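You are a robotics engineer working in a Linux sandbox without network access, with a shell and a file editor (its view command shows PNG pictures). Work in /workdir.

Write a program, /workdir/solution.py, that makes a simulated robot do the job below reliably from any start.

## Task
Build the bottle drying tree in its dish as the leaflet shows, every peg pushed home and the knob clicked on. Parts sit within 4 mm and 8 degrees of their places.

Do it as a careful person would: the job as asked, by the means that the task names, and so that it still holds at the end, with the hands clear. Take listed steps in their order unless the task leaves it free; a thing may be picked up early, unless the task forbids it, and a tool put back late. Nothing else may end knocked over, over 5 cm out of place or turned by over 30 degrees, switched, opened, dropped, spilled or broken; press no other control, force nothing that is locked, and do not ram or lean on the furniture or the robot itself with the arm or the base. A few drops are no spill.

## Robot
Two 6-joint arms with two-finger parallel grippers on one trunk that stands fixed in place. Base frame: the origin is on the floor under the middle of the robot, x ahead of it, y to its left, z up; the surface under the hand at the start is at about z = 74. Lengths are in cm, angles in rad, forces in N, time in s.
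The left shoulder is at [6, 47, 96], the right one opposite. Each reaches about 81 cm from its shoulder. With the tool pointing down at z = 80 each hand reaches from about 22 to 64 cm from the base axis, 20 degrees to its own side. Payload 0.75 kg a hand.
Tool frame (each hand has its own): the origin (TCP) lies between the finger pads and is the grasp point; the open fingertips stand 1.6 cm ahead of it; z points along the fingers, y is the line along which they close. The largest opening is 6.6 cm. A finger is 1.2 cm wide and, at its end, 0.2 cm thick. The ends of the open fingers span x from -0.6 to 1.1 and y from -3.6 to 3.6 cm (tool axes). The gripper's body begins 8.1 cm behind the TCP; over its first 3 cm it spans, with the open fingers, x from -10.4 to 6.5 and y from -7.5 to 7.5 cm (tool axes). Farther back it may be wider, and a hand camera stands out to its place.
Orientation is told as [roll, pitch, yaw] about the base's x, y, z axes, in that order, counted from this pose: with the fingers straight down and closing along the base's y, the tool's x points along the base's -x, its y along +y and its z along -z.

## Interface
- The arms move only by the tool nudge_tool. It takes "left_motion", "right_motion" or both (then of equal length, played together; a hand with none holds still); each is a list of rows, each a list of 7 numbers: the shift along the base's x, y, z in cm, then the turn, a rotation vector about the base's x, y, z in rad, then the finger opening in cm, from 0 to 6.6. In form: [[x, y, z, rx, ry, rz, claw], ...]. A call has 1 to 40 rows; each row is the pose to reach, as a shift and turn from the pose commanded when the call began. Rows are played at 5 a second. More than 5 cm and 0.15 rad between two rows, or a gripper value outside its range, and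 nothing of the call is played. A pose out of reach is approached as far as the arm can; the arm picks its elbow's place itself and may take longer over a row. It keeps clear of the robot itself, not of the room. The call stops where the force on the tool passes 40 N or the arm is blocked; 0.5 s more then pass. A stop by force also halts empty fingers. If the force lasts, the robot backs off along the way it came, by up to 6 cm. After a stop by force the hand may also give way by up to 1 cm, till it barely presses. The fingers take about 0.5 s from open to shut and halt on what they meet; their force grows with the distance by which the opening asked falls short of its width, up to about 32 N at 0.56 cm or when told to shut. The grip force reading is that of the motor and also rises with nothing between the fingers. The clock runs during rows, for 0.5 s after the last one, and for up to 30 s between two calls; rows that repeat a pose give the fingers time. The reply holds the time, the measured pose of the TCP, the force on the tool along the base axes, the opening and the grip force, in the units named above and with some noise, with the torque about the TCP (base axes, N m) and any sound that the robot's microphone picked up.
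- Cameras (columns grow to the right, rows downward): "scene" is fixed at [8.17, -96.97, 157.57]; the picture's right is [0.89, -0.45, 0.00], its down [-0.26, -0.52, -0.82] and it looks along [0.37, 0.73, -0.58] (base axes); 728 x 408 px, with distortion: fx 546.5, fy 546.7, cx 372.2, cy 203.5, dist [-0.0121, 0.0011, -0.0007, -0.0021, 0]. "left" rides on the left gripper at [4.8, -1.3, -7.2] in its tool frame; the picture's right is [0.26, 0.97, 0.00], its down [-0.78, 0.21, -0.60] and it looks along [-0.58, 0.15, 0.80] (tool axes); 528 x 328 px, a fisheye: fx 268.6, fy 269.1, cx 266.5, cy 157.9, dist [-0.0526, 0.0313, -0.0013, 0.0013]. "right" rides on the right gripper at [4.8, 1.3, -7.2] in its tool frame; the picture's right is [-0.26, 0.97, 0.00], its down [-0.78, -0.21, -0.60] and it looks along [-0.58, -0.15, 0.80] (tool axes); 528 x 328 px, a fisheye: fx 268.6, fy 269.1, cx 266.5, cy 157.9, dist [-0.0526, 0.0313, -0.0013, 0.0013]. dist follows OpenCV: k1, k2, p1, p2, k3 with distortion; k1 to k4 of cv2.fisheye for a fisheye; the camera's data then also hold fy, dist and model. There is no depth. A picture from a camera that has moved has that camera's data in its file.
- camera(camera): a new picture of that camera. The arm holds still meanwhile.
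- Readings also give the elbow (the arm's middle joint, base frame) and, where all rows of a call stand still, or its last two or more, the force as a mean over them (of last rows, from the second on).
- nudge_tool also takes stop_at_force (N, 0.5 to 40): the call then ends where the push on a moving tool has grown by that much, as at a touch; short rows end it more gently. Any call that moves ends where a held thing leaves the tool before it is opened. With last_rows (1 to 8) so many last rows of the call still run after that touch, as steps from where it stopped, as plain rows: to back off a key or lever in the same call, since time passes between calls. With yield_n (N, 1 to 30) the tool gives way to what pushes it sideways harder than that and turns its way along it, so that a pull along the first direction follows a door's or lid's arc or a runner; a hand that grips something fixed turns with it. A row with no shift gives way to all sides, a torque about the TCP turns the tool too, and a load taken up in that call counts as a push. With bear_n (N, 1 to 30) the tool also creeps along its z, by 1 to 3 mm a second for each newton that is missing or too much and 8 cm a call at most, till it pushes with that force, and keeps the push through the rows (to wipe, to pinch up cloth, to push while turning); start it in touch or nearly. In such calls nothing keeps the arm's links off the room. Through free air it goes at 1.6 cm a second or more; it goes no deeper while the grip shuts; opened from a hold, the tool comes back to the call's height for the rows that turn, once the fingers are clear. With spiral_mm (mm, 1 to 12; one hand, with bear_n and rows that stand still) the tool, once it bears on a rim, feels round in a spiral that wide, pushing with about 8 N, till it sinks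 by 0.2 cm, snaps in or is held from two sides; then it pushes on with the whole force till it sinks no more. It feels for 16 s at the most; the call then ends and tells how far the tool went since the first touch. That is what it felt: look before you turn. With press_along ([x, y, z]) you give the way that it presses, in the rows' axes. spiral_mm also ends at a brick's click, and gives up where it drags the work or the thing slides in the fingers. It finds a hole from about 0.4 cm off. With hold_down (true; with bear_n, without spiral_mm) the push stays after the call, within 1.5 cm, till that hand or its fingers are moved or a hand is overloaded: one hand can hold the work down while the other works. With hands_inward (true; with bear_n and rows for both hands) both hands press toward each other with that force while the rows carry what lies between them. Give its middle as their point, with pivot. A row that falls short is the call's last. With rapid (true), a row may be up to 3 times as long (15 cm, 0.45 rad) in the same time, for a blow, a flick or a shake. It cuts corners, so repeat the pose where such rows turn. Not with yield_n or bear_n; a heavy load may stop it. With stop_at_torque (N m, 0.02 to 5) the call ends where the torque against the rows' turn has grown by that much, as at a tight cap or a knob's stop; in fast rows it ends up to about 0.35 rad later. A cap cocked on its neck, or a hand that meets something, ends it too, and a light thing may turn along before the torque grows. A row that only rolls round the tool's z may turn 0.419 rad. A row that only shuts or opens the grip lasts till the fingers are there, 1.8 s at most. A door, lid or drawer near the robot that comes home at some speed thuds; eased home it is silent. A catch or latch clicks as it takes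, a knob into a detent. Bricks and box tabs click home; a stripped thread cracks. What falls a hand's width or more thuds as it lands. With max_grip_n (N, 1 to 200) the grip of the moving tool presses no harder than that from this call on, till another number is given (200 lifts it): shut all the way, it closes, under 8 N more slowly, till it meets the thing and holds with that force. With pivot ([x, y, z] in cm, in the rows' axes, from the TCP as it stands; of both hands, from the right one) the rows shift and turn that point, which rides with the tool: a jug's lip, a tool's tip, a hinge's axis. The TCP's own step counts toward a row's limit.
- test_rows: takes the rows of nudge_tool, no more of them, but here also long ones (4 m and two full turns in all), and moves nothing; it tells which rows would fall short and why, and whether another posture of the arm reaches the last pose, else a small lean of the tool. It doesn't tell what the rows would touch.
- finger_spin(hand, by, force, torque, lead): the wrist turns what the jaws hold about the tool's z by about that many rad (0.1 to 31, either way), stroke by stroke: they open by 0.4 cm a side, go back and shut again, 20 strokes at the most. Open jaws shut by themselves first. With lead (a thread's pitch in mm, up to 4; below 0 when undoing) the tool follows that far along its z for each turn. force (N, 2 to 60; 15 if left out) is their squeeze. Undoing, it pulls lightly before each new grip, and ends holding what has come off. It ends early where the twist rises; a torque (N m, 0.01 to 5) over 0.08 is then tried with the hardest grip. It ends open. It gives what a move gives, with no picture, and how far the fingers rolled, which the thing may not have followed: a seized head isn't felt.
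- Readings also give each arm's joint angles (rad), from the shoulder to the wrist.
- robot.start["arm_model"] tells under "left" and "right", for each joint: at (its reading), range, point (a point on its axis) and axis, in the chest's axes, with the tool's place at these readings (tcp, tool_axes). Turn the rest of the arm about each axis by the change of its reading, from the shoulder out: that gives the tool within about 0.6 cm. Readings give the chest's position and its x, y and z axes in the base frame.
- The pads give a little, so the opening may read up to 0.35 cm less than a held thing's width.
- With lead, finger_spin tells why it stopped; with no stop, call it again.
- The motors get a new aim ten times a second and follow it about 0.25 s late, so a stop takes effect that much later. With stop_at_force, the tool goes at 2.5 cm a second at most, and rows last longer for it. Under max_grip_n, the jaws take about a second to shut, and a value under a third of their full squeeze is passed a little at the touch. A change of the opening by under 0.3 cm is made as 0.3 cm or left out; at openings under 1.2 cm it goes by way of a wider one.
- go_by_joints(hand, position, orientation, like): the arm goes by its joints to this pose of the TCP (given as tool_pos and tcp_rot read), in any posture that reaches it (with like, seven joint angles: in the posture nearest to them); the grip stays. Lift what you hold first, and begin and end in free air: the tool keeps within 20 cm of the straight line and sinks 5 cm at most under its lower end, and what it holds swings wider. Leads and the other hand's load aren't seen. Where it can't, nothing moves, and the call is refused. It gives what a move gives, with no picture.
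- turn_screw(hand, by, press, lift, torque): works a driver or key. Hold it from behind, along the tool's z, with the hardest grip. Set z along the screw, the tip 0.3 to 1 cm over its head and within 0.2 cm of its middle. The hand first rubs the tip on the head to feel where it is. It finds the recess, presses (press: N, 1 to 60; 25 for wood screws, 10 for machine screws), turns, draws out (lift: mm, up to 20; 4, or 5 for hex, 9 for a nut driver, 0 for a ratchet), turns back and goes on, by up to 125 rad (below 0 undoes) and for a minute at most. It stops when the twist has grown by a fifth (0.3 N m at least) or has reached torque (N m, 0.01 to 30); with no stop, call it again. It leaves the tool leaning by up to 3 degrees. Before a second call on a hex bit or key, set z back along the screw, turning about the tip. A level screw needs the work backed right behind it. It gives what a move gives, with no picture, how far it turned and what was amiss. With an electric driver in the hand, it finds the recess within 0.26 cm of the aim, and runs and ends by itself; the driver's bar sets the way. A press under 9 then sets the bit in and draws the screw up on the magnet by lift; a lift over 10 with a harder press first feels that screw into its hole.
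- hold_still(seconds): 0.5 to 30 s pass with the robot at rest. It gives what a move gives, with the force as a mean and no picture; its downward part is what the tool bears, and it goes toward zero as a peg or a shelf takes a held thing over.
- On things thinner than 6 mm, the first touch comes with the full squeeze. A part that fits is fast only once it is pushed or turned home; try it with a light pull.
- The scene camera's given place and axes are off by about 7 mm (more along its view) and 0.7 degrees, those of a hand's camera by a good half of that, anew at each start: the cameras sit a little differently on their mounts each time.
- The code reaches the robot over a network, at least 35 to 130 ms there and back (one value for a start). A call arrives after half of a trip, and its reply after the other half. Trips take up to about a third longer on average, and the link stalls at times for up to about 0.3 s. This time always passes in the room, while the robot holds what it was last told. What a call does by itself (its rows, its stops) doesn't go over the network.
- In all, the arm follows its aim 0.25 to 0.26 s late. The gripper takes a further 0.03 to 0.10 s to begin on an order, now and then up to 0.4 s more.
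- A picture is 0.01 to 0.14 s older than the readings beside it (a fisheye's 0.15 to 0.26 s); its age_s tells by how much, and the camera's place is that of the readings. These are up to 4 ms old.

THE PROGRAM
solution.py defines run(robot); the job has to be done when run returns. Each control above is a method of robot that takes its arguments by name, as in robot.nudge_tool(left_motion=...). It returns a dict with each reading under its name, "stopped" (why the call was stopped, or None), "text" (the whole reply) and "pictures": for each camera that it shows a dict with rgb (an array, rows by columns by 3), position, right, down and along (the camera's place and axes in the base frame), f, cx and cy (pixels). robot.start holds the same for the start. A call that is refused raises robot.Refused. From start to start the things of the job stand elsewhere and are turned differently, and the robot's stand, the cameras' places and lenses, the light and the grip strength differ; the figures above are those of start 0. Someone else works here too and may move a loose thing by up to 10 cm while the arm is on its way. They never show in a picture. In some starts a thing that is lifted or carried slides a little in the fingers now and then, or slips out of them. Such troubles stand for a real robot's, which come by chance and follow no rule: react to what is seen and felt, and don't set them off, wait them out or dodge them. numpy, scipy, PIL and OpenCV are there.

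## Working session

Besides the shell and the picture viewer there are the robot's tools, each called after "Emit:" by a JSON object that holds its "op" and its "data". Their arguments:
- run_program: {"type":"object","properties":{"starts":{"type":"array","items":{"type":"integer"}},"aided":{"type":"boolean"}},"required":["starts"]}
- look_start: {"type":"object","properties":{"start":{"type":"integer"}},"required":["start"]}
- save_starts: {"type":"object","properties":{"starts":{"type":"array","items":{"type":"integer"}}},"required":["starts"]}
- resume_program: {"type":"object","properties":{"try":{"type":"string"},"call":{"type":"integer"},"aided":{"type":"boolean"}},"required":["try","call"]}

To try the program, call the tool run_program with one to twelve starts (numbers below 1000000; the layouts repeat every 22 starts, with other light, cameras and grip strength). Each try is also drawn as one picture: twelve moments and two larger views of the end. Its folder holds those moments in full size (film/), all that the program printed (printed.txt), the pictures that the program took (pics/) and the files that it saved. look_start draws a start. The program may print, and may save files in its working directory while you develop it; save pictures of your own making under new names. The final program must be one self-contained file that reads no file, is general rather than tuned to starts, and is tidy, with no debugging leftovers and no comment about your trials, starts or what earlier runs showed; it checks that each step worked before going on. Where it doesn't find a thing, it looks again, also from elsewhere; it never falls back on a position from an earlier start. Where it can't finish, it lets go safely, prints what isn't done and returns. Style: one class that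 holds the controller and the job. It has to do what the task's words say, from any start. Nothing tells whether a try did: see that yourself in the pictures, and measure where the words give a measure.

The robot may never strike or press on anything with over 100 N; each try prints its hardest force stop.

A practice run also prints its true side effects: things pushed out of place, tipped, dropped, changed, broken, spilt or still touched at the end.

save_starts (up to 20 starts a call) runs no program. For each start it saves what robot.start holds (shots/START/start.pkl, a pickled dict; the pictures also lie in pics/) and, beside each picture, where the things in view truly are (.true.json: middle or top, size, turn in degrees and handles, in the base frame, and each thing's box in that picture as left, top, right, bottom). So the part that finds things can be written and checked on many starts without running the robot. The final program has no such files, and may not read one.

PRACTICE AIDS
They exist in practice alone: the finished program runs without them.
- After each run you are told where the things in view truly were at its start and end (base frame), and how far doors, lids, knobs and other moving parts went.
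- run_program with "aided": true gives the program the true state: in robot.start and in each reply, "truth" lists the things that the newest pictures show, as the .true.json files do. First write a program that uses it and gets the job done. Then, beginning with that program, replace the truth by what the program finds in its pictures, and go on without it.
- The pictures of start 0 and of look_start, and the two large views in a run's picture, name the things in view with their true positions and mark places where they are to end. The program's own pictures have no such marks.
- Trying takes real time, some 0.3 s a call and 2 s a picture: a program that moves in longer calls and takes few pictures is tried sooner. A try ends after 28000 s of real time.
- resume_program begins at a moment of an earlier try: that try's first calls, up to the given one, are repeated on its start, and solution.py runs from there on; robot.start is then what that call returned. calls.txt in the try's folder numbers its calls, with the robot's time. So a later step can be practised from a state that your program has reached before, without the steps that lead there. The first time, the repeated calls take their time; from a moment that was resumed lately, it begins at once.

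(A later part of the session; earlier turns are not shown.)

View /workdir/v/a.png

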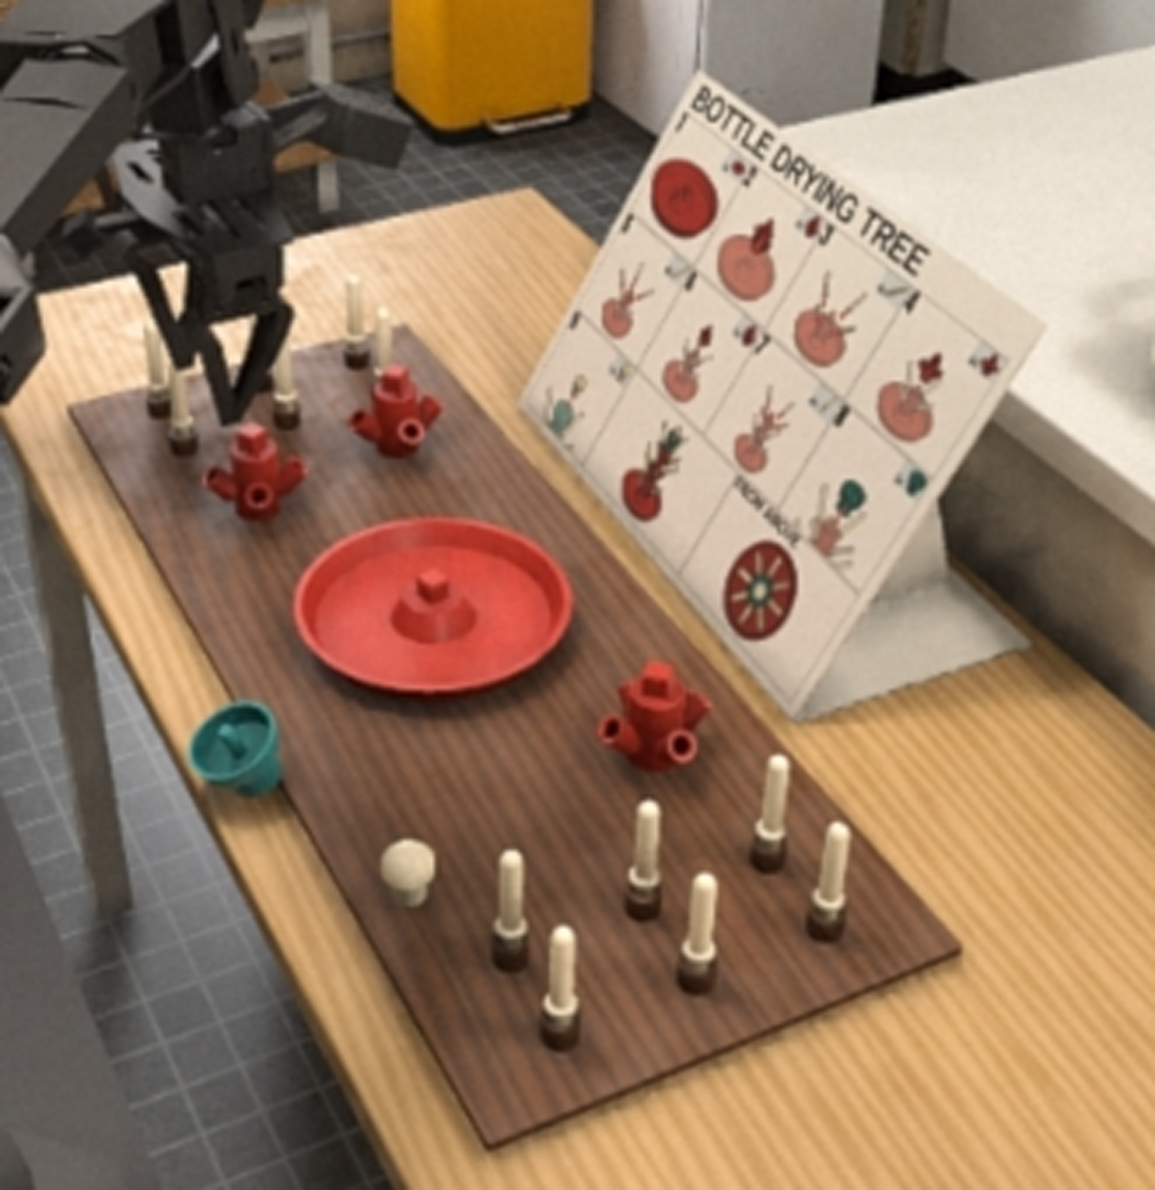

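View /workdir/v/b.png

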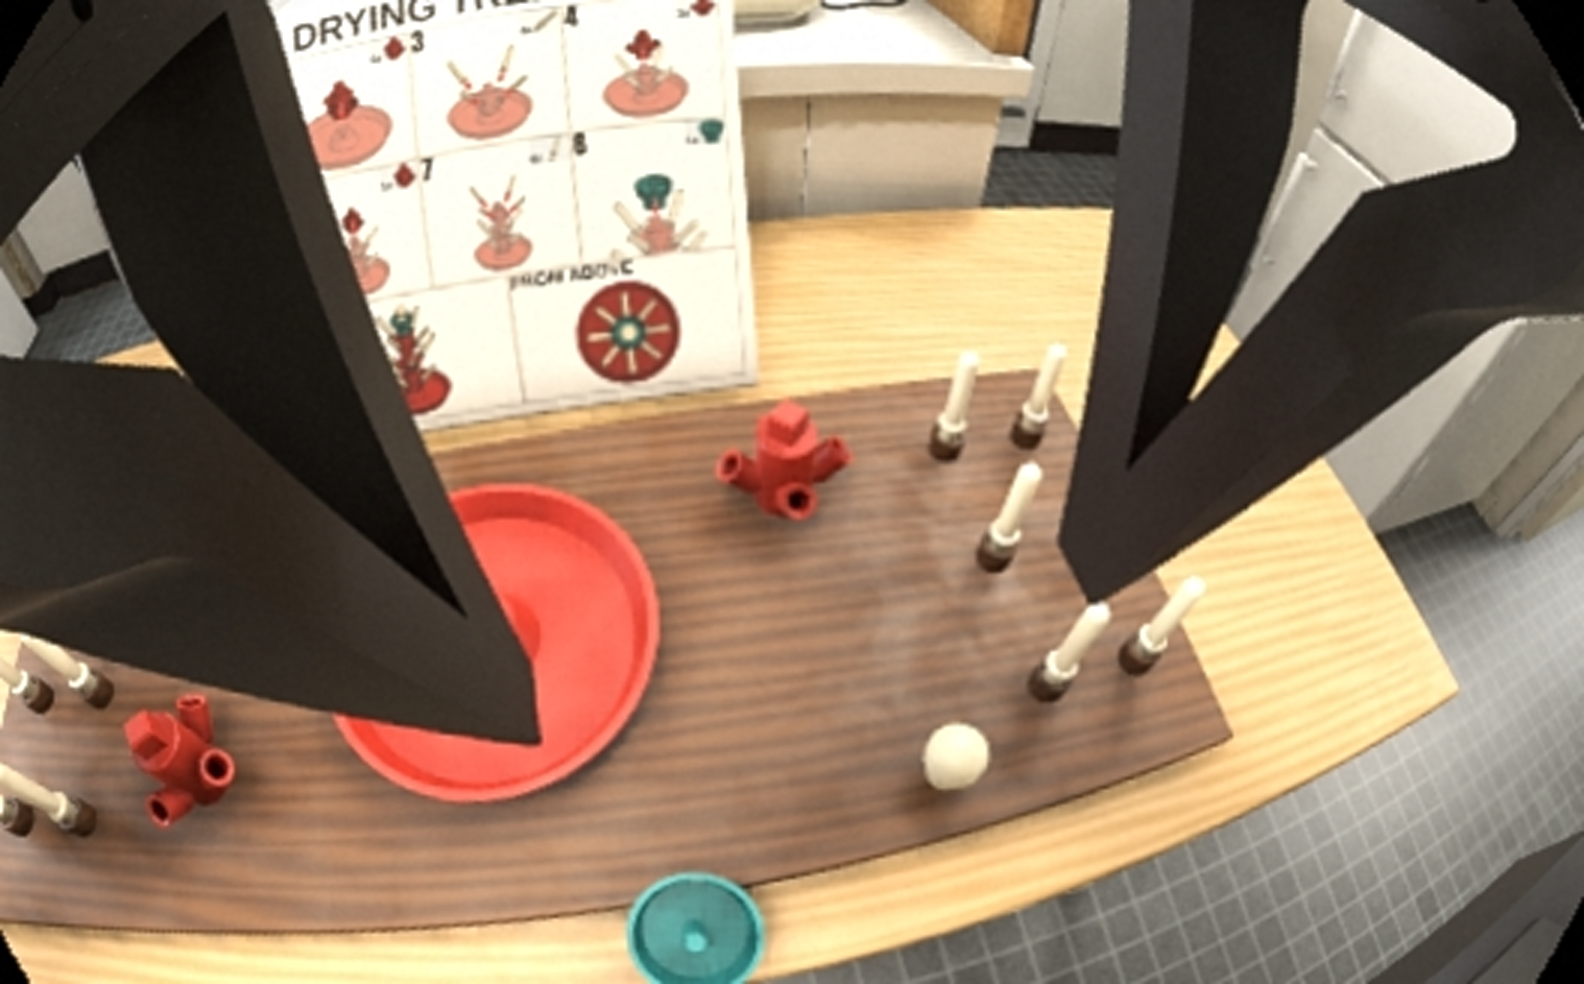

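```bash
cd /workdir; python3 -c "
import pickle,cv2,numpy as np
ims=[]
for s in range(20):
    d=pickle.load(open(f'shots/{s}/start.pkl','rb'))
    im=d['pictures']['scene']['rgb'][:,:,::-1].copy()
    print(im.shape)
    im=cv2.resize(im,(728,408))
    cv2.putText(im,str(s),(10,30),0,1,(0,255,255),2)
    ims.append(im)
for k in range(4):
    a=ims[k*6:k*6+6]
    while len(a)<6: a.append(a[0]*0)
    cv2.imwrite(f'v/m{k}.png',np.vstack([np.hstack(a[i*2:i*2+2]) for i in range(3)]))
" | sort | uniq -c
python3 -c "
import json
for s in range(20):
    T={}
    for c in ['scene','left','right']:
        for t in json.load(open(f'shots/{s}/pics/000_{c}.true.json'))['things']:
            T[(t['name'],tuple(t['centre']))]=t
    print('---',s)
    for k,t in sorted(T.items()):
        if t['name']!='bottle peg': print(t['name'],t['centre'],t['size'],t['yaw'],t['foot_top_z'])
    print([tuple(t['centre'][:2]) for k,t in sorted(T.items()) if t['name']=='bottle peg'], set(tuple(t['size']) for k,t in sorted(T.items()) if t['name']=='bottle peg'))
"
```

```text
     20 (408, 728, 3)
--- 0
bottle tree dish [49.5, -4.3, 77.1] [18.6, 18.6, 4.2] -78.0 [75.0, 79.2]
bottle tree hub [43.6, 14.1, 78.5] [7.9, 7.9, 7.0] -105.0 [75.0, 82.0]
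bottle tree hub [56.3, 17.0, 78.5] [7.9, 7.9, 7.0] 88.0 [75.0, 82.0]
bottle tree hub [56.5, -22.1, 78.5] [7.9, 7.9, 7.0] -90.0 [75.0, 82.0]
[(40.9, -39.0), (41.0, -33.0), (41.3, 24.0), (41.3, 30.0), (49.4, -39.1), (49.5, -33.1), (49.8, 23.9), (49.8, 29.9), (57.9, -39.1), (58.0, -33.1), (58.3, 23.9), (58.3, 29.9)] {(1.7, 1.7, 8.2)}
--- 1
bottle tree dish [52.2, 9.9, 77.1] [18.6, 18.6, 4.2] -91.0 [75.0, 79.2]
bottle tree hub [36.4, 15.2, 78.5] [7.9, 7.9, 7.0] -70.0 [75.0, 82.0]
bottle tree hub [55.6, 26.6, 78.5] [7.9, 7.9, 7.0] -174.0 [75.0, 82.0]
bottle tree hub [56.3, -7.7, 78.5] [7.9, 7.9, 7.0] -91.0 [75.0, 82.0]
[(40.4, -24.4), (40.5, -18.4), (41.8, 38.6), (41.9, 44.6), (48.9, -24.6), (49.0, -18.6), (50.3, 38.4), (50.4, 44.4), (57.4, -24.7), (57.5, -18.7), (58.8, 38.2), (58.9, 44.2)] {(1.7, 1.7, 8.2)}
--- 2
bottle tree dish [57.1, 4.7, 77.1] [18.6, 18.6, 4.2] -91.0 [75.0, 79.2]
bottle tree hub [40.1, -14.1, 78.5] [7.9, 7.9, 7.0] -17.0 [75.0, 82.0]
bottle tree hub [41.4, 22.5, 78.5] [7.9, 7.9, 7.0] 115.0 [75.0, 82.0]
bottle tree hub [59.9, 24.5, 78.5] [7.9, 7.9, 7.0] 95.0 [75.0, 82.0]
[(45.8, -29.7), (45.8, -23.7), (46.4, 33.3), (46.5, 39.3), (54.3, -29.8), (54.3, -23.8), (54.9, 33.2), (55.0, 39.2), (62.8, -29.8), (62.8, -23.8), (63.4, 33.2), (63.5, 39.2)] {(1.7, 1.7, 8.2)}
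--- 3
bottle tree dish [51.2, 2.3, 77.1] [18.6, 18.6, 4.2] -90.0 [75.0, 79.2]
bottle tree hub [34.2, 6.4, 78.5] [7.9, 7.9, 7.0] 126.0 [75.0, 82.0]
bottle tree hub [53.6, 18.1, 78.5] [7.9, 7.9, 7.0] 163.0 [75.0, 82.0]
bottle tree hub [55.8, -15.1, 78.5] [7.9, 7.9, 7.0] -90.0 [75.0, 82.0]
[(40.0, 36.8), (40.1, 30.8), (40.4, -32.2), (40.4, -26.2), (48.5, 36.8), (48.6, 30.8), (48.9, -32.2), (48.9, -26.2), (57.0, 36.9), (57.1, 30.9), (57.4, -32.1), (57.4, -26.1)] {(1.7, 1.7, 8.2)}
--- 4
bottle tree dish [37.0, 9.0, 77.1] [18.6, 18.6, 4.2] -90.0 [75.0, 79.2]
bottle tree hub [23.3, 24.7, 78.5] [7.9, 7.9, 7.0] 3.0 [75.0, 82.0]
bottle tree hub [41.5, -8.5, 78.5] [7.9, 7.9, 7.0] -90.0 [75.0, 82.0]
bottle tree hub [41.5, 26.5, 78.5] [7.9, 7.9, 7.0] -90.0 [75.0, 82.0]
[(26.0, -25.5), (26.0, -19.5), (26.0, 37.5), (26.0, 43.5), (34.5, -25.5), (34.5, -19.5), (34.5, 37.5), (34.5, 43.5), (43.0, -25.5), (43.0, -19.5), (43.0, 37.5), (43.0, 43.5)] {(1.7, 1.7, 8.2)}
--- 5
bottle tree dish [47.3, 0.3, 77.1] [18.6, 18.6, 4.2] -90.0 [75.0, 79.2]
bottle tree hub [31.5, 17.1, 78.5] [7.9, 7.9, 7.0] -41.0 [75.0, 82.0]
bottle tree hub [51.2, 22.4, 78.5] [7.9, 7.9, 7.0] -1.0 [75.0, 82.0]
bottle tree hub [51.8, -17.1, 78.5] [7.9, 7.9, 7.0] -90.0 [75.0, 82.0]
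[(36.2, 28.8), (36.2, 34.8), (36.3, -34.2), (36.3, -28.2), (44.7, 28.8), (44.7, 34.8), (44.8, -34.2), (44.8, -28.2), (53.2, 28.9), (53.2, 34.9), (53.3, -34.1), (53.3, -28.1)] {(1.7, 1.7, 8.2)}
--- 6
bottle tree dish [42.7, -12.4, 77.1] [18.6, 18.6, 4.2] -90.0 [75.0, 79.2]
bottle tree hub [26.1, -3.9, 78.5] [7.9, 7.9, 7.0] 36.0 [75.0, 82.0]
bottle tree hub [38.6, -32.7, 78.5] [7.9, 7.9, 7.0] -82.0 [75.0, 82.0]
bottle tree hub [42.2, 8.7, 78.5] [7.9, 7.9, 7.0] -17.0 [75.0, 82.0]
[(31.6, -46.9), (31.6, -40.9), (31.7, 16.1), (31.7, 22.1), (40.1, -46.9), (40.1, -40.9), (40.2, 16.1), (40.2, 22.1), (48.6, -46.9), (48.6, -40.9), (48.7, 16.1), (48.7, 22.1)] {(1.7, 1.7, 8.2)}
--- 7
bottle tree dish [54.2, 5.4, 77.1] [18.6, 18.6, 4.2] 9.0 [75.0, 79.2]
bottle tree hub [34.9, 21.2, 78.5] [7.9, 7.9, 7.0] -28.0 [75.0, 82.0]
bottle tree hub [46.7, -14.5, 78.5] [7.9, 7.9, 7.0] -42.0 [75.0, 82.0]
bottle tree hub [54.5, 25.1, 78.5] [7.9, 7.9, 7.0] -171.0 [75.0, 82.0]
[(40.2, 31.9), (40.2, 37.9), (40.6, -25.1), (40.7, -31.1), (48.7, 32.0), (48.7, 38.0), (49.1, -25.0), (49.2, -31.0), (57.2, 32.0), (57.2, 38.0), (57.6, -25.0), (57.7, -31.0)] {(1.7, 1.7, 8.2)}
--- 8
bottle tree dish [47.3, -8.7, 77.1] [18.6, 18.6, 4.2] -89.0 [75.0, 79.2]
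bottle tree hub [30.8, -24.4, 78.5] [7.9, 7.9, 7.0] -102.0 [75.0, 82.0]
bottle tree hub [31.1, 10.1, 78.5] [7.9, 7.9, 7.0] 48.0 [75.0, 82.0]
bottle tree hub [51.4, 8.9, 78.5] [7.9, 7.9, 7.0] -89.0 [75.0, 82.0]
teal stopper cup [32.7, -13.0, 77.4] [5.8, 5.8, 4.8] -119.0 [75.0, 79.8]
[(35.6, 25.6), (35.7, 19.6), (36.9, -37.4), (37.0, -43.4), (44.1, 25.8), (44.2, 19.8), (45.4, -37.2), (45.5, -43.2), (52.6, 25.9), (52.7, 19.9), (54.0, -43.0)] {(1.7, 1.7, 8.2)}
--- 9
bottle tree dish [54.6, -10.1, 77.1] [18.6, 18.6, 4.2] 180.0 [75.0, 79.2]
bottle tree hub [39.1, 11.1, 78.5] [7.9, 7.9, 7.0] 64.0 [75.0, 82.0]
bottle tree hub [51.5, -28.6, 78.5] [7.9, 7.9, 7.0] 30.0 [75.0, 82.0]
bottle tree hub [56.1, 8.0, 78.5] [7.9, 7.9, 7.0] -90.0 [75.0, 82.0]
[(40.2, -43.9), (40.3, -37.9), (40.7, 19.1), (40.7, 25.1), (48.7, -43.9), (48.8, -37.9), (49.2, 19.1), (49.2, 25.1), (57.2, -44.0), (57.3, -38.0), (57.7, 19.0), (57.7, 25.0)] {(1.7, 1.7, 8.2)}
--- 10
bottle tree dish [47.9, -3.5, 77.1] [18.6, 18.6, 4.2] -89.0 [75.0, 79.2]
bottle tree hub [31.0, 8.0, 78.5] [7.9, 7.9, 7.0] 169.0 [75.0, 82.0]
bottle tree hub [31.2, -5.1, 78.5] [7.9, 7.9, 7.0] -65.0 [75.0, 82.0]
bottle tree hub [51.6, 17.2, 78.5] [7.9, 7.9, 7.0] -84.0 [75.0, 82.0]
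[(36.6, 24.9), (36.6, 30.9), (37.2, -38.1), (37.2, -32.1), (45.1, 25.0), (45.1, 31.0), (45.7, -38.0), (45.7, -32.0), (53.6, 25.1), (53.6, 31.1), (54.2, -37.9), (54.2, -31.9)] {(1.7, 1.7, 8.2)}
--- 11
bottle tree dish [57.0, -1.0, 77.1] [18.6, 18.6, 4.2] -90.0 [75.0, 79.2]
bottle tree hub [49.9, 19.7, 78.5] [7.9, 7.9, 7.0] 79.0 [75.0, 82.0]
bottle tree hub [61.3, 17.8, 78.5] [7.9, 7.9, 7.0] 47.0 [75.0, 82.0]
bottle tree hub [61.5, -18.5, 78.5] [7.9, 7.9, 7.0] -90.0 [75.0, 82.0]
[(46.0, -35.5), (46.0, -29.5), (46.0, 27.5), (46.0, 33.5), (54.5, -35.5), (54.5, -29.5), (54.5, 27.5), (54.5, 33.5), (63.0, -35.5), (63.0, -29.5), (63.0, 27.5), (63.0, 33.5)] {(1.7, 1.7, 8.2)}
--- 12
bottle tree dish [42.0, 1.0, 77.1] [18.6, 18.6, 4.2] -89.0 [75.0, 79.2]
bottle tree hub [25.4, -16.0, 78.5] [7.9, 7.9, 7.0] -43.0 [75.0, 82.0]
bottle tree hub [25.7, -4.4, 78.5] [7.9, 7.9, 7.0] 79.0 [75.0, 82.0]
bottle tree hub [45.9, 20.3, 78.5] [7.9, 7.9, 7.0] 11.0 [75.0, 82.0]
[(30.7, 29.4), (30.7, 35.4), (31.2, -27.6), (31.3, -33.6), (39.2, 29.5), (39.2, 35.5), (39.7, -27.5), (39.8, -33.5), (47.7, 29.5), (47.7, 35.5), (48.2, -27.5), (48.3, -33.5)] {(1.7, 1.7, 8.2)}
--- 13
bottle tree dish [37.0, -1.0, 77.1] [18.6, 18.6, 4.2] -90.0 [75.0, 79.2]
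bottle tree hub [23.4, 18.9, 78.5] [7.9, 7.9, 7.0] 15.0 [75.0, 82.0]
bottle tree hub [39.6, 15.2, 78.5] [7.9, 7.9, 7.0] -114.0 [75.0, 82.0]
bottle tree hub [41.5, -18.5, 78.5] [7.9, 7.9, 7.0] -90.0 [75.0, 82.0]
[(26.0, -35.5), (26.0, -29.5), (26.0, 27.5), (26.0, 33.5), (34.5, -35.5), (34.5, -29.5), (34.5, 27.5), (34.5, 33.5), (43.0, -35.5), (43.0, -29.5), (43.0, 27.5), (43.0, 33.5)] {(1.7, 1.7, 8.2)}
--- 14
bottle tree dish [41.6, -4.1, 77.1] [18.6, 18.6, 4.2] -90.0 [75.0, 79.2]
bottle tree hub [35.6, 15.0, 78.5] [7.9, 7.9, 7.0] -170.0 [75.0, 82.0]
bottle tree hub [46.0, -21.6, 78.5] [7.9, 7.9, 7.0] -90.0 [75.0, 82.0]
bottle tree hub [46.3, 13.4, 78.5] [7.9, 7.9, 7.0] -90.0 [75.0, 82.0]
[(30.4, -38.5), (30.4, -32.5), (30.8, 24.5), (30.9, 30.5), (38.9, -38.6), (38.9, -32.6), (39.3, 24.4), (39.4, 30.4), (47.4, -38.6), (47.4, -32.6), (47.8, 24.4), (47.9, 30.4)] {(1.7, 1.7, 8.2)}
--- 15
bottle tree dish [50.6, -1.0, 77.1] [18.6, 18.6, 4.2] -97.0 [75.0, 79.2]
bottle tree hub [45.8, 16.2, 78.5] [7.9, 7.9, 7.0] -89.0 [75.0, 82.0]
bottle tree hub [61.6, 15.8, 78.5] [7.9, 7.9, 7.0] -93.0 [75.0, 82.0]
bottle tree hub [61.9, -17.6, 78.5] [7.9, 7.9, 7.0] -90.0 [75.0, 82.0]
[(46.1, 28.3), (46.1, 34.3), (46.4, -28.7), (46.5, -34.7), (54.6, 28.3), (54.6, 34.3), (54.9, -28.7), (55.0, -34.7), (63.1, 28.4), (63.1, 34.4), (63.4, -28.6), (63.5, -34.6)] {(1.7, 1.7, 8.2)}
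--- 16
bottle tree dish [51.9, -11.1, 77.1] [18.6, 18.6, 4.2] -90.0 [75.0, 79.2]
bottle tree hub [46.5, 4.7, 78.5] [7.9, 7.9, 7.0] 11.0 [75.0, 82.0]
bottle tree hub [56.3, 6.4, 78.5] [7.9, 7.9, 7.0] -90.0 [75.0, 82.0]
bottle tree hub [56.7, -32.4, 78.5] [7.9, 7.9, 7.0] 106.0 [75.0, 82.0]
[(40.7, 17.3), (40.7, 23.3), (41.2, -45.7), (41.2, -39.7), (49.2, 17.4), (49.2, 23.4), (49.7, -45.6), (49.7, -39.6), (57.7, 17.5), (57.7, 23.5), (58.2, -45.5), (58.2, -39.5)] {(1.7, 1.7, 8.2)}
--- 17
bottle tree dish [47.0, -11.0, 77.1] [18.6, 18.6, 4.2] -90.0 [75.0, 79.2]
bottle tree hub [30.6, 3.3, 78.5] [7.9, 7.9, 7.0] 48.0 [75.0, 82.0]
bottle tree hub [44.5, 9.8, 78.5] [7.9, 7.9, 7.0] 36.0 [75.0, 82.0]
bottle tree hub [51.5, -28.5, 78.5] [7.9, 7.9, 7.0] -90.0 [75.0, 82.0]
[(36.0, -45.5), (36.0, -39.5), (36.0, 17.5), (36.0, 23.5), (44.5, -45.5), (44.5, -39.5), (44.5, 17.5), (44.5, 23.5), (53.0, -45.5), (53.0, -39.5), (53.0, 17.5), (53.0, 23.5)] {(1.7, 1.7, 8.2)}
--- 18
bottle tree dish [51.9, -10.1, 77.1] [18.6, 18.6, 4.2] -91.0 [75.0, 79.2]
bottle tree hub [37.9, 10.1, 78.5] [7.9, 7.9, 7.0] 45.0 [75.0, 82.0]
bottle tree hub [51.0, 7.7, 78.5] [7.9, 7.9, 7.0] 83.0 [75.0, 82.0]
bottle tree hub [56.1, -27.7, 78.5] [7.9, 7.9, 7.0] -91.0 [75.0, 82.0]
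[(40.4, -44.4), (40.4, -38.4), (41.3, 18.6), (41.4, 24.6), (48.9, -44.6), (48.9, -38.6), (49.8, 18.4), (49.9, 24.4), (57.4, -44.7), (57.4, -38.7), (58.3, 18.3), (58.4, 24.3)] {(1.7, 1.7, 8.2)}
--- 19
bottle tree dish [47.3, 2.6, 77.1] [18.6, 18.6, 4.2] 10.0 [75.0, 79.2]
bottle tree hub [44.6, 19.7, 78.5] [7.9, 7.9, 7.0] 161.0 [75.0, 82.0]
bottle tree hub [60.5, 22.0, 78.5] [7.9, 7.9, 7.0] 141.0 [75.0, 82.0]
bottle tree hub [61.4, -15.9, 78.5] [7.9, 7.9, 7.0] -76.0 [75.0, 82.0]
[(46.0, -30.5), (46.0, -24.5), (46.0, 32.5), (46.0, 38.5), (54.5, -30.5), (54.5, -24.5), (54.5, 32.5), (54.5, 38.5), (63.0, -30.5), (63.0, -24.5), (63.0, 32.5), (63.0, 38.5)] {(1.7, 1.7, 8.2)}
```

View /workdir/v/m0.png

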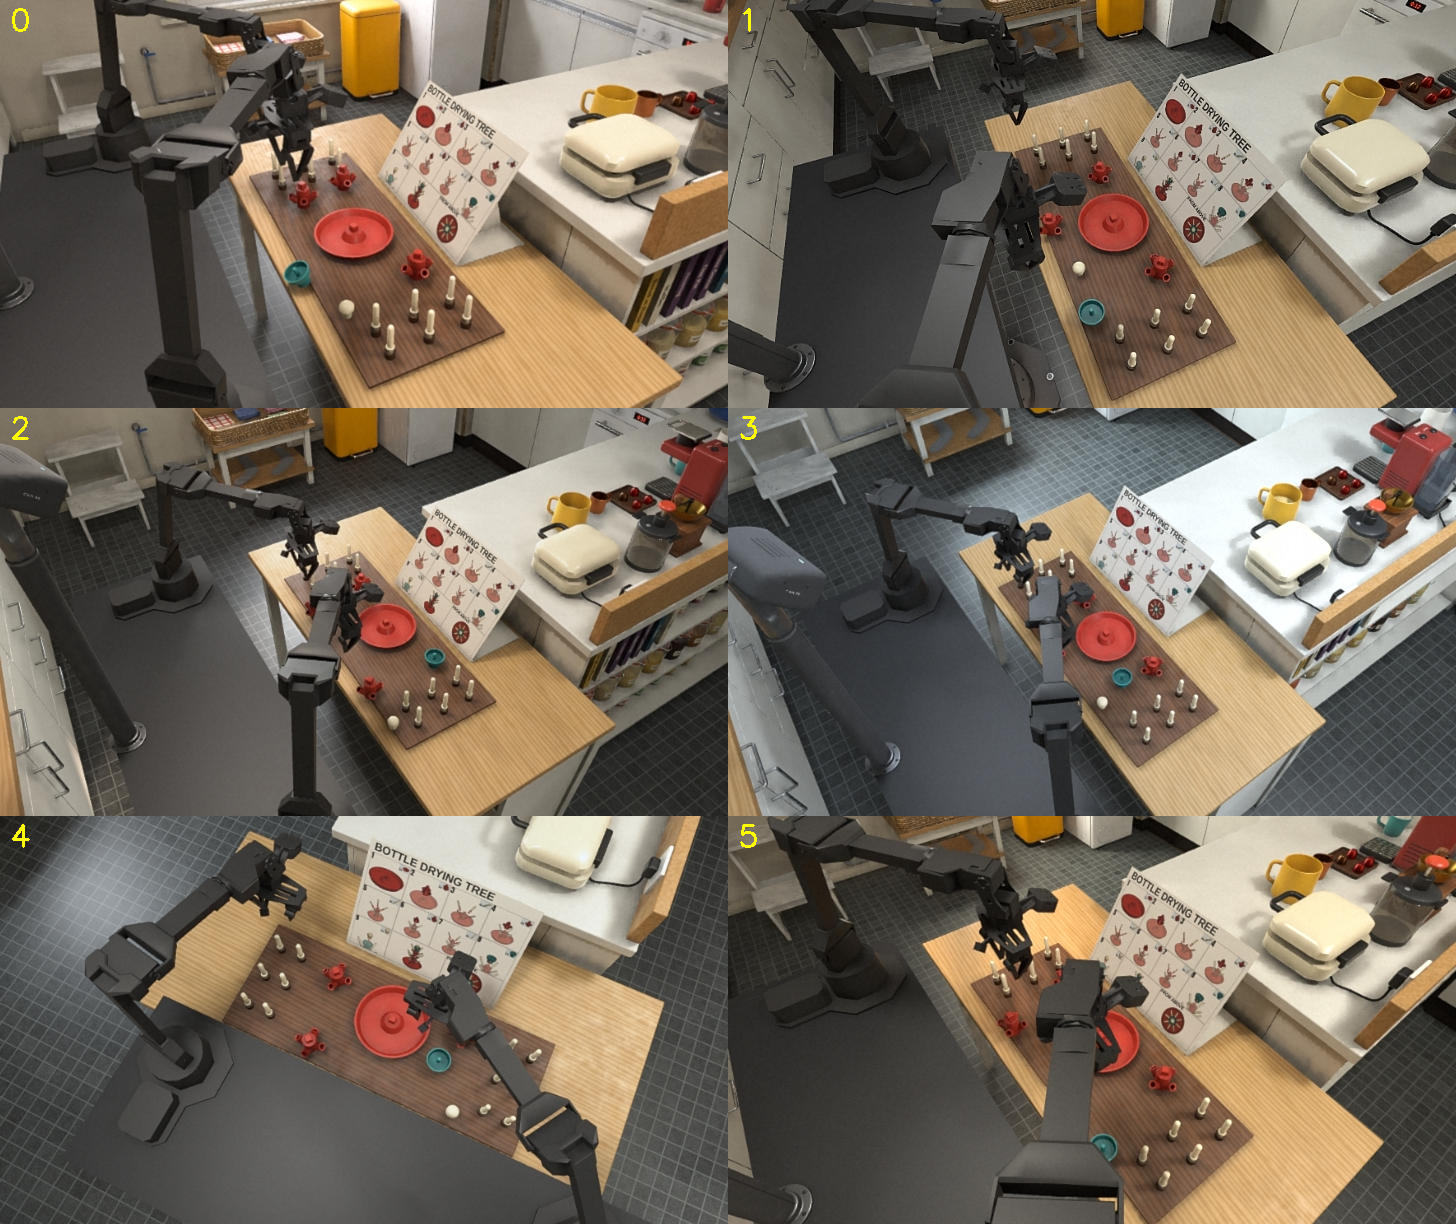

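View /workdir/v/m1.png

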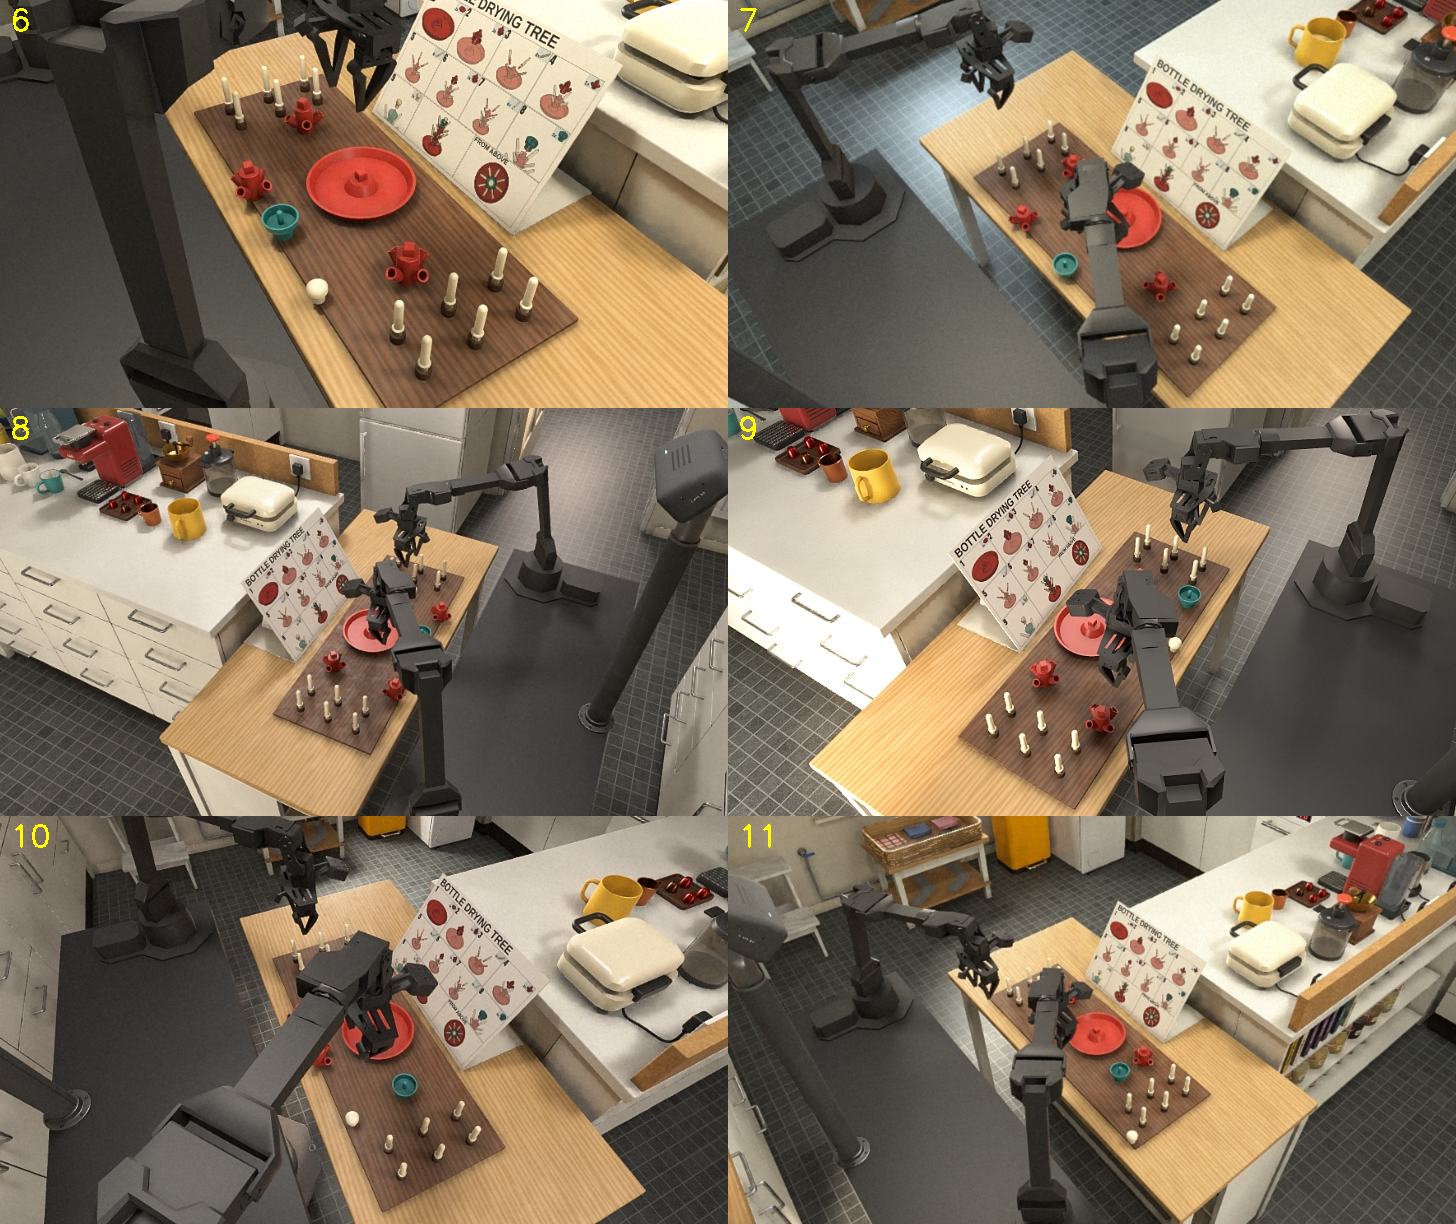

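View /workdir/v/m2.png

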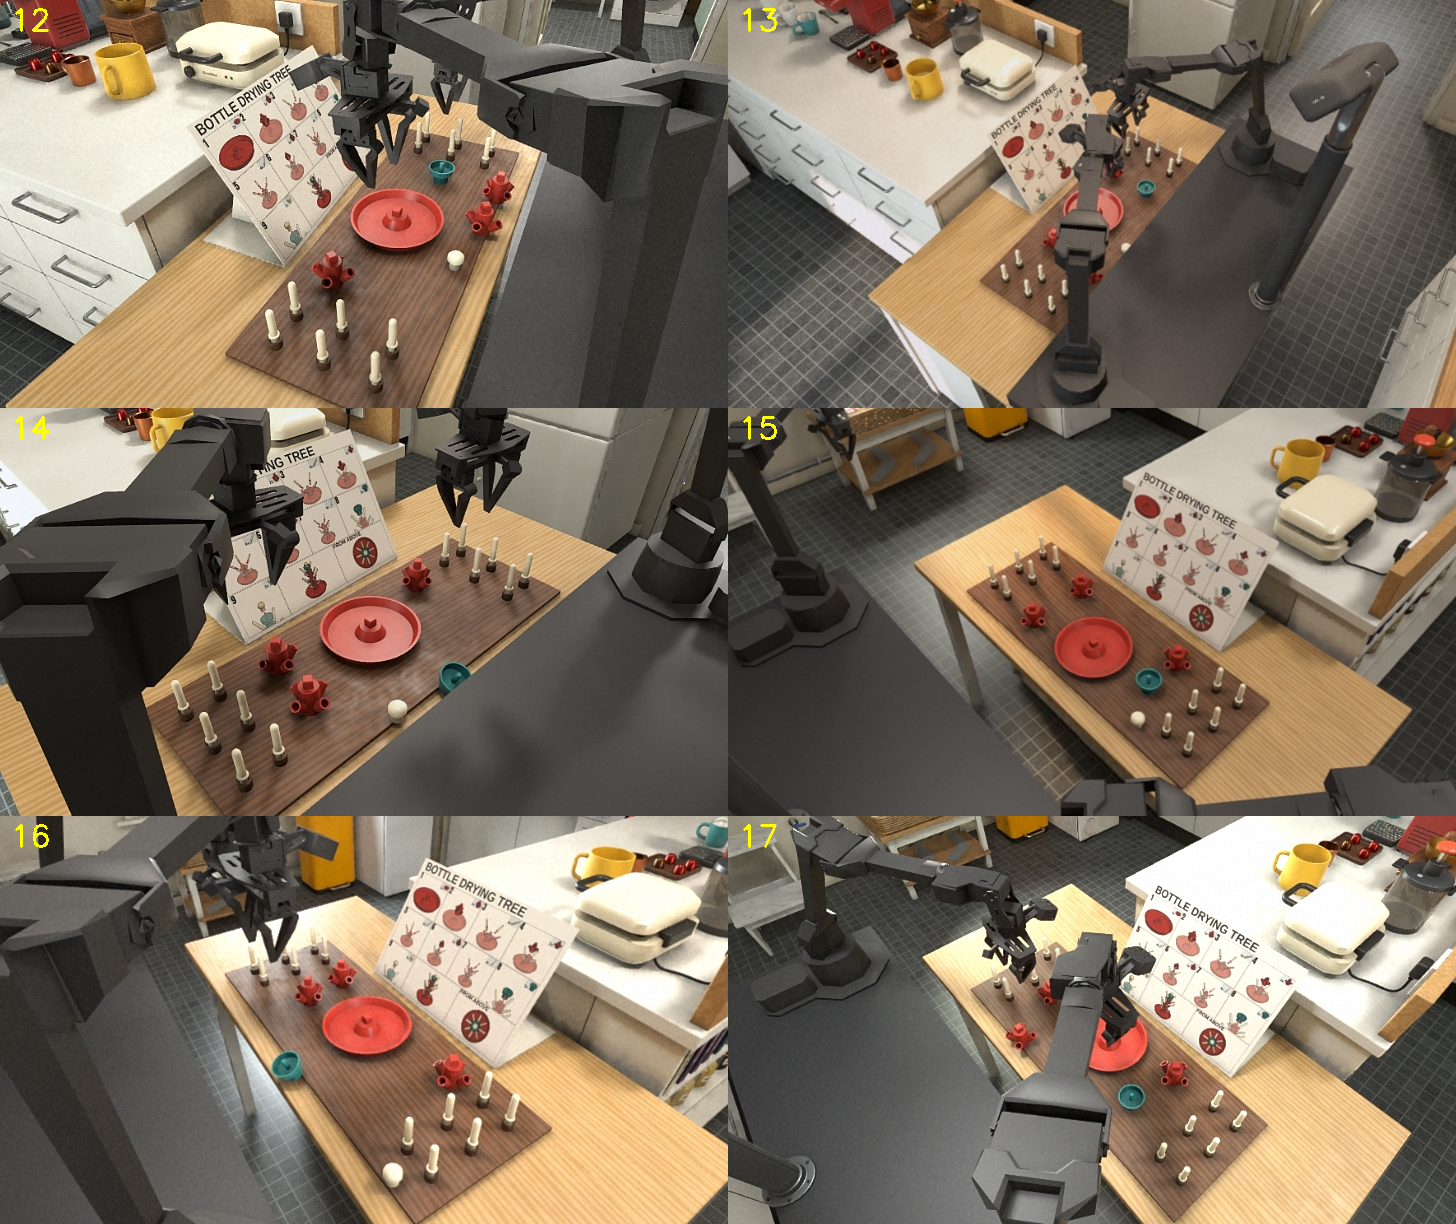

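```bash
cd /workdir; cat > base.py <<'EOF'
import numpy as np, pickle, time, os
from scipy.spatial.transform import Rotation as Rot
R0=np.diag([-1.,1.,-1.])
def rv(v): return Rot.from_rotvec(v).as_matrix()
def lg(R): return Rot.from_matrix(R).as_rotvec()
def unit(v): v=np.array(v,float); return v/np.linalg.norm(v)
def toolR(rpy): return Rot.from_euler('xyz',rpy).as_matrix()@R0
def frame(z,x):
    z=unit(z); x=unit(np.array(x,float)-z*np.dot(x,z)); return np.column_stack([x,np.cross(z,x),z])
def az(a): return np.array([np.cos(a),np.sin(a),0.])
CAMP={'left':np.array([4.8,-1.3,-7.2]),'right':np.array([4.8,1.3,-7.2])}
class X:
    def __init__(s,robot):
        s.r=robot; s.last=robot.start; s.cmd={}; s.w={}; s.log=[]
        for h in('left','right'):
            s.cmd[h]=s.pose(h); s.w[h]=6.6
    def pose(s,h): return np.array(s.last[h+'_tool_pos'],float),toolR(s.last[h+'_tcp_rot'])
    def rows(s,h,p,R,w=None,step=3.,ang=0.12,hold=0):
        p0,Ra=s.cmd[h]; d=np.array(p)-p0; r=lg(R@Ra.T); w=s.w[h] if w is None else w
        n=int(max(1,np.ceil(np.linalg.norm(d)/step),np.ceil(np.linalg.norm(r)/ang)))
        return [[*(d*min(1,k/n)),*(r*min(1,k/n)),w] for k in range(1,n+1+hold)]
    def move(s,h,p,R=None,w=None,step=3.,ang=0.12,hold=0,tag='',**kw):
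        R=s.cmd[h][1] if R is None else R
        rows=s.rows(h,p,R,w,step,ang,hold)
        o=s.r.nudge_tool(**{h+'_motion':[[float(x) for x in r] for r in rows]},**kw)
        s.cmd[h]=(np.array(p,float),R); s.w[h]=rows[-1][6]; s.last=o
        s.note(h,tag,o); return o
    def note(s,h,tag,o):
        pm,Rm=s.pose(h); p,R=s.cmd[h]
        print(tag,h,'t',o['t'],'p',pm,'err',np.round(pm-p,2),np.round(np.degrees(lg(Rm@R.T)),1),'F',o[h+'_wrist_force'],'w',o[h+'_width'],o[h+'_grasp_force'],'stop',o['stopped'],{k:o[k] for k in o if 'sound' in k})
        s.log.append(dict(tag=tag,h=h,cmd=(p,R),o={k:v for k,v in o.items() if k!='pictures'}))
    def pic(s,c,tag=''):
        o=s.r.camera(camera=c)
        s.log.append(dict(tag=tag,cam=c,o=o,last={k:v for k,v in s.last.items() if k!='pictures'})); return o
    def save(s):
        pickle.dump(s.log,open('log.pkl','wb'))
EOF
cat > e1.py <<'EOF'
def run(robot):
    s=X(robot)
    print(os.getcwd(), os.path.exists('/workdir/base.py'))
    print(robot.start.get('truth'))
    D=[0,0,-1.]
    o=s.move('left',[30,50,105],R0); print(o['text']); print(o.keys(), o['pictures'].keys())
    o=s.pic('scene'); print(o['text']); print(o.keys())
    h='right'
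    # leaflet
    for y in (0,9,18):
        s.move(h,[42,y,96],frame([0.5,0.3,-1],[-1,0,0]),hold=2,tag='leaf'); s.pic(h,'leaf')
    s.move(h,[40,-5,96],R0)
    hub=np.array([41.5,-8.5,82.])
    for a,t,dz in [(0,0,5),(0,0,2.5),(0.78,0,2.5),(1.57,0,2.5),(0.78,0.5,2.5),(0.78,-0.55,2.5),(0,-0.55,2.5)]:
        R=rv([0,0,a])@rv([0,-t,0])@R0
        s.move(h,hub+[0,0,dz]+az(a)*(-2),R,hold=2,tag='hub'); s.pic(h,'hub')
    s.move(h,[35,-20,95],R0)
    s.pic('scene')
    s.save()
EOF
cat base.py e1.py > solution.py
```

```text
(no output)
```

Emit:
{"op": "run_program", "data": {"starts": [4], "aided": true}}

```text
start 4: the program ran to its end; ended at 28 s after 25 calls; force stops 0; side effects: none; picture: runs/003_start4/film.png
truly, at the start (base frame, cm): bottle tree dish middle [37.0, 9.0, 77.1], turned -90.0 degrees; bottle tree hub middle [41.5, 26.5, 78.5], turned -90.0 degrees; bottle peg middle [26.0, 37.5, 79.1], turned -90.0 degrees; bottle peg middle [34.5, 37.5, 79.1], turned -90.0 degrees; bottle peg middle [43.0, 37.5, 79.1], turned -90.0 degrees; bottle peg middle [26.0, 43.5, 79.1], turned -90.0 degrees; bottle tree hub middle [41.5, -8.5, 78.5], turned -90.0 degrees; bottle peg middle [34.5, 43.5, 79.1], turned -90.0 degrees; bottle peg middle [43.0, 43.5, 79.1], turned -90.0 degrees; bottle peg middle [26.0, -19.5, 79.1], turned -90.0 degrees; bottle peg middle [34.5, -19.5, 79.1], turned -90.0 degrees; bottle tree hub middle [23.3, 24.7, 78.5], turned 3.0 degrees; bottle peg middle [43.0, -19.5, 79.1], turned -90.0 degrees; bottle peg middle [26.0, -25.5, 79.1], turned -90.0 degrees; bottle peg middle [34.5, -25.5, 79.1], turned -90.0 degrees; bottle peg middle [43.0, -25.5, 79.1], turned -90.0 degrees
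truly, at the end (base frame, cm): bottle tree dish middle [37.0, 9.0, 77.1], turned -90.0 degrees; bottle tree hub middle [41.5, 26.5, 78.5], turned -90.0 degrees; bottle peg middle [26.0, 37.5, 79.1], turned -90.0 degrees; bottle peg middle [34.5, 37.5, 79.1], turned -90.0 degrees; bottle peg middle [43.0, 37.5, 79.1], turned -90.0 degrees; bottle peg middle [26.0, 43.5, 79.1], turned -90.0 degrees; bottle tree hub middle [41.5, -8.5, 78.5], turned -90.0 degrees; bottle peg middle [34.5, 43.5, 79.1], turned -90.0 degrees; bottle peg middle [43.0, 43.5, 79.1], turned -90.0 degrees; bottle peg middle [26.0, -19.5, 79.1], turned -90.0 degrees; bottle peg middle [34.5, -19.5, 79.1], turned -90.0 degrees; bottle tree hub middle [23.3, 24.7, 78.5], turned 3.0 degrees; bottle peg middle [43.0, -19.5, 79.1], turned -90.0 degrees; bottle peg middle [26.0, -25.5, 79.1], turned -90.0 degrees; bottle peg middle [34.5, -25.5, 79.1], turned -90.0 degrees; bottle peg middle [43.0, -25.5, 79.1], turned -90.0 degrees
.976, 0.003, 1.534, -0.119]
left_elbow: [0.59, 46.39, 126.11]
right_tool_pos: [35.11, -1.35, 96.06]
right_tcp_rot: [-0.018, 0.01, 0.009]
right_wrist_force: [2.0, 2.7, 0.3]
right_ft_torque: [-0.05, -0.01, -0.03]
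right_width: 6.6
right_grasp_force: 0.0
right_joint angles: [1.004, 0.74, 0.0, 0.77, 0.0, 1.655, 0.993]
right_elbow: [19.2, -26.19, 114.19]
left joints allow a turn about the tool's z of: [2.793, -3.142]
chest position: [0.02, 0.0, 96.02]
chest axes: [[1.0, 0.0, 0.0], [0.0, 1.0, 0.0], [0.0, 0.0, 1.0]]
dict_keys(['stopped', 'text', 't', 'left_tool_pos', 'left_tcp_rot', 'left_wrist_force', 'left_ft_torque', 'left_width', 'left_grasp_force', 'left_joint angles', 'left_elbow', 'right_tool_pos', 'right_tcp_rot', 'right_wrist_force', 'right_ft_torque', 'right_width', 'right_grasp_force', 'right_joint angles', 'right_elbow', "left joints allow a turn about the tool's z of", 'chest position', 'chest axes', 'truth', 'pictures']) dict_keys([])
taken
dict_keys(['stopped', 'text', 'taken', 'truth', 'pictures'])
leaf right t 4.0 p [41.72  0.21 94.97] err [-0.28  0.21 -1.03] [-1.1  0.5  0.6] F [3.8, 5.8, -0.2] w 6.6 0.1 stop None {}
leaf right t 5.8 p [42.13  8.86 96.38] err [ 0.13 -0.14  0.38] [ 0.6 -0.2 -0.2] F [-1.1, -2.4, -0.1] w 6.6 0.0 stop None {}
leaf right t 6.8 p [42.32  9.19 96.23] err [ 0.32 -8.81  0.23] [ 0.4 -0.1 -0.3] F [-1.4, -4.3, -1.3] w 6.6 0.0 stop None {}
 right t 9.2 p [ 39.81 -13.45  95.59] err [-0.19 -8.45 -0.41] [ 0.2  0.2 -0.1] F [3.4, 3.4, 0.4] w 6.6 0.0 stop None {}
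hub right t 11.0 p [ 38.98 -17.09  87.28] err [-0.52 -8.59  0.28] [0.5 0.2 0.1] F [3.2, 3.0, -0.7] w 6.6 0.1 stop None {}
hub right t 12.4 p [ 39.05 -17.03  85.36] err [-0.45 -8.53  0.86] [ 1.1 -0.5  0.1] F [0.9, 1.2, 1.7] w 6.6 0.1 stop None {}
hub right t 15.0 p [ 39.74 -18.33  85.22] err [-0.34 -8.42  0.72] [ 1.3  1.  -0.1] F [-0.9, 0.1, 0.9] w 6.6 0.0 stop None {}
hub right t 17.5 p [ 40.83 -19.1   84.98] err [-0.67 -8.6   0.48] [ 0.2  2.3 -0.2] F [-1.4, -1.3, 0.6] w 6.6 0.0 stop None {}
hub right t 20.3 p [ 39.91 -18.85  84.54] err [-0.17 -8.94  0.04] [0.2 1.6 0.6] F [4.4, 1.6, -1.0] w 6.6 0.1 stop None {}
hub right t 23.3 p [ 39.78 -18.93  85.03] err [-0.3  -9.02  0.53] [ 0.9  1.3 -0.9] F [-4.6, -4.0, 0.6] w 6.6 0.0 stop None {}
hub right t 25.9 p [ 39.05 -17.07  84.07] err [-0.45 -8.57 -0.43] [-0.1  0.7 -0.1] F [5.2, 3.1, -2.4] w 6.6 0.1 stop None {}
 right t 27.9 p [ 34.82 -28.31  95.33] err [-0.18 -8.31  0.33] [0.8 0.6 0.7] F [3.1, 2.3, 0.2] w 6.6 0.0 stop None {}
```

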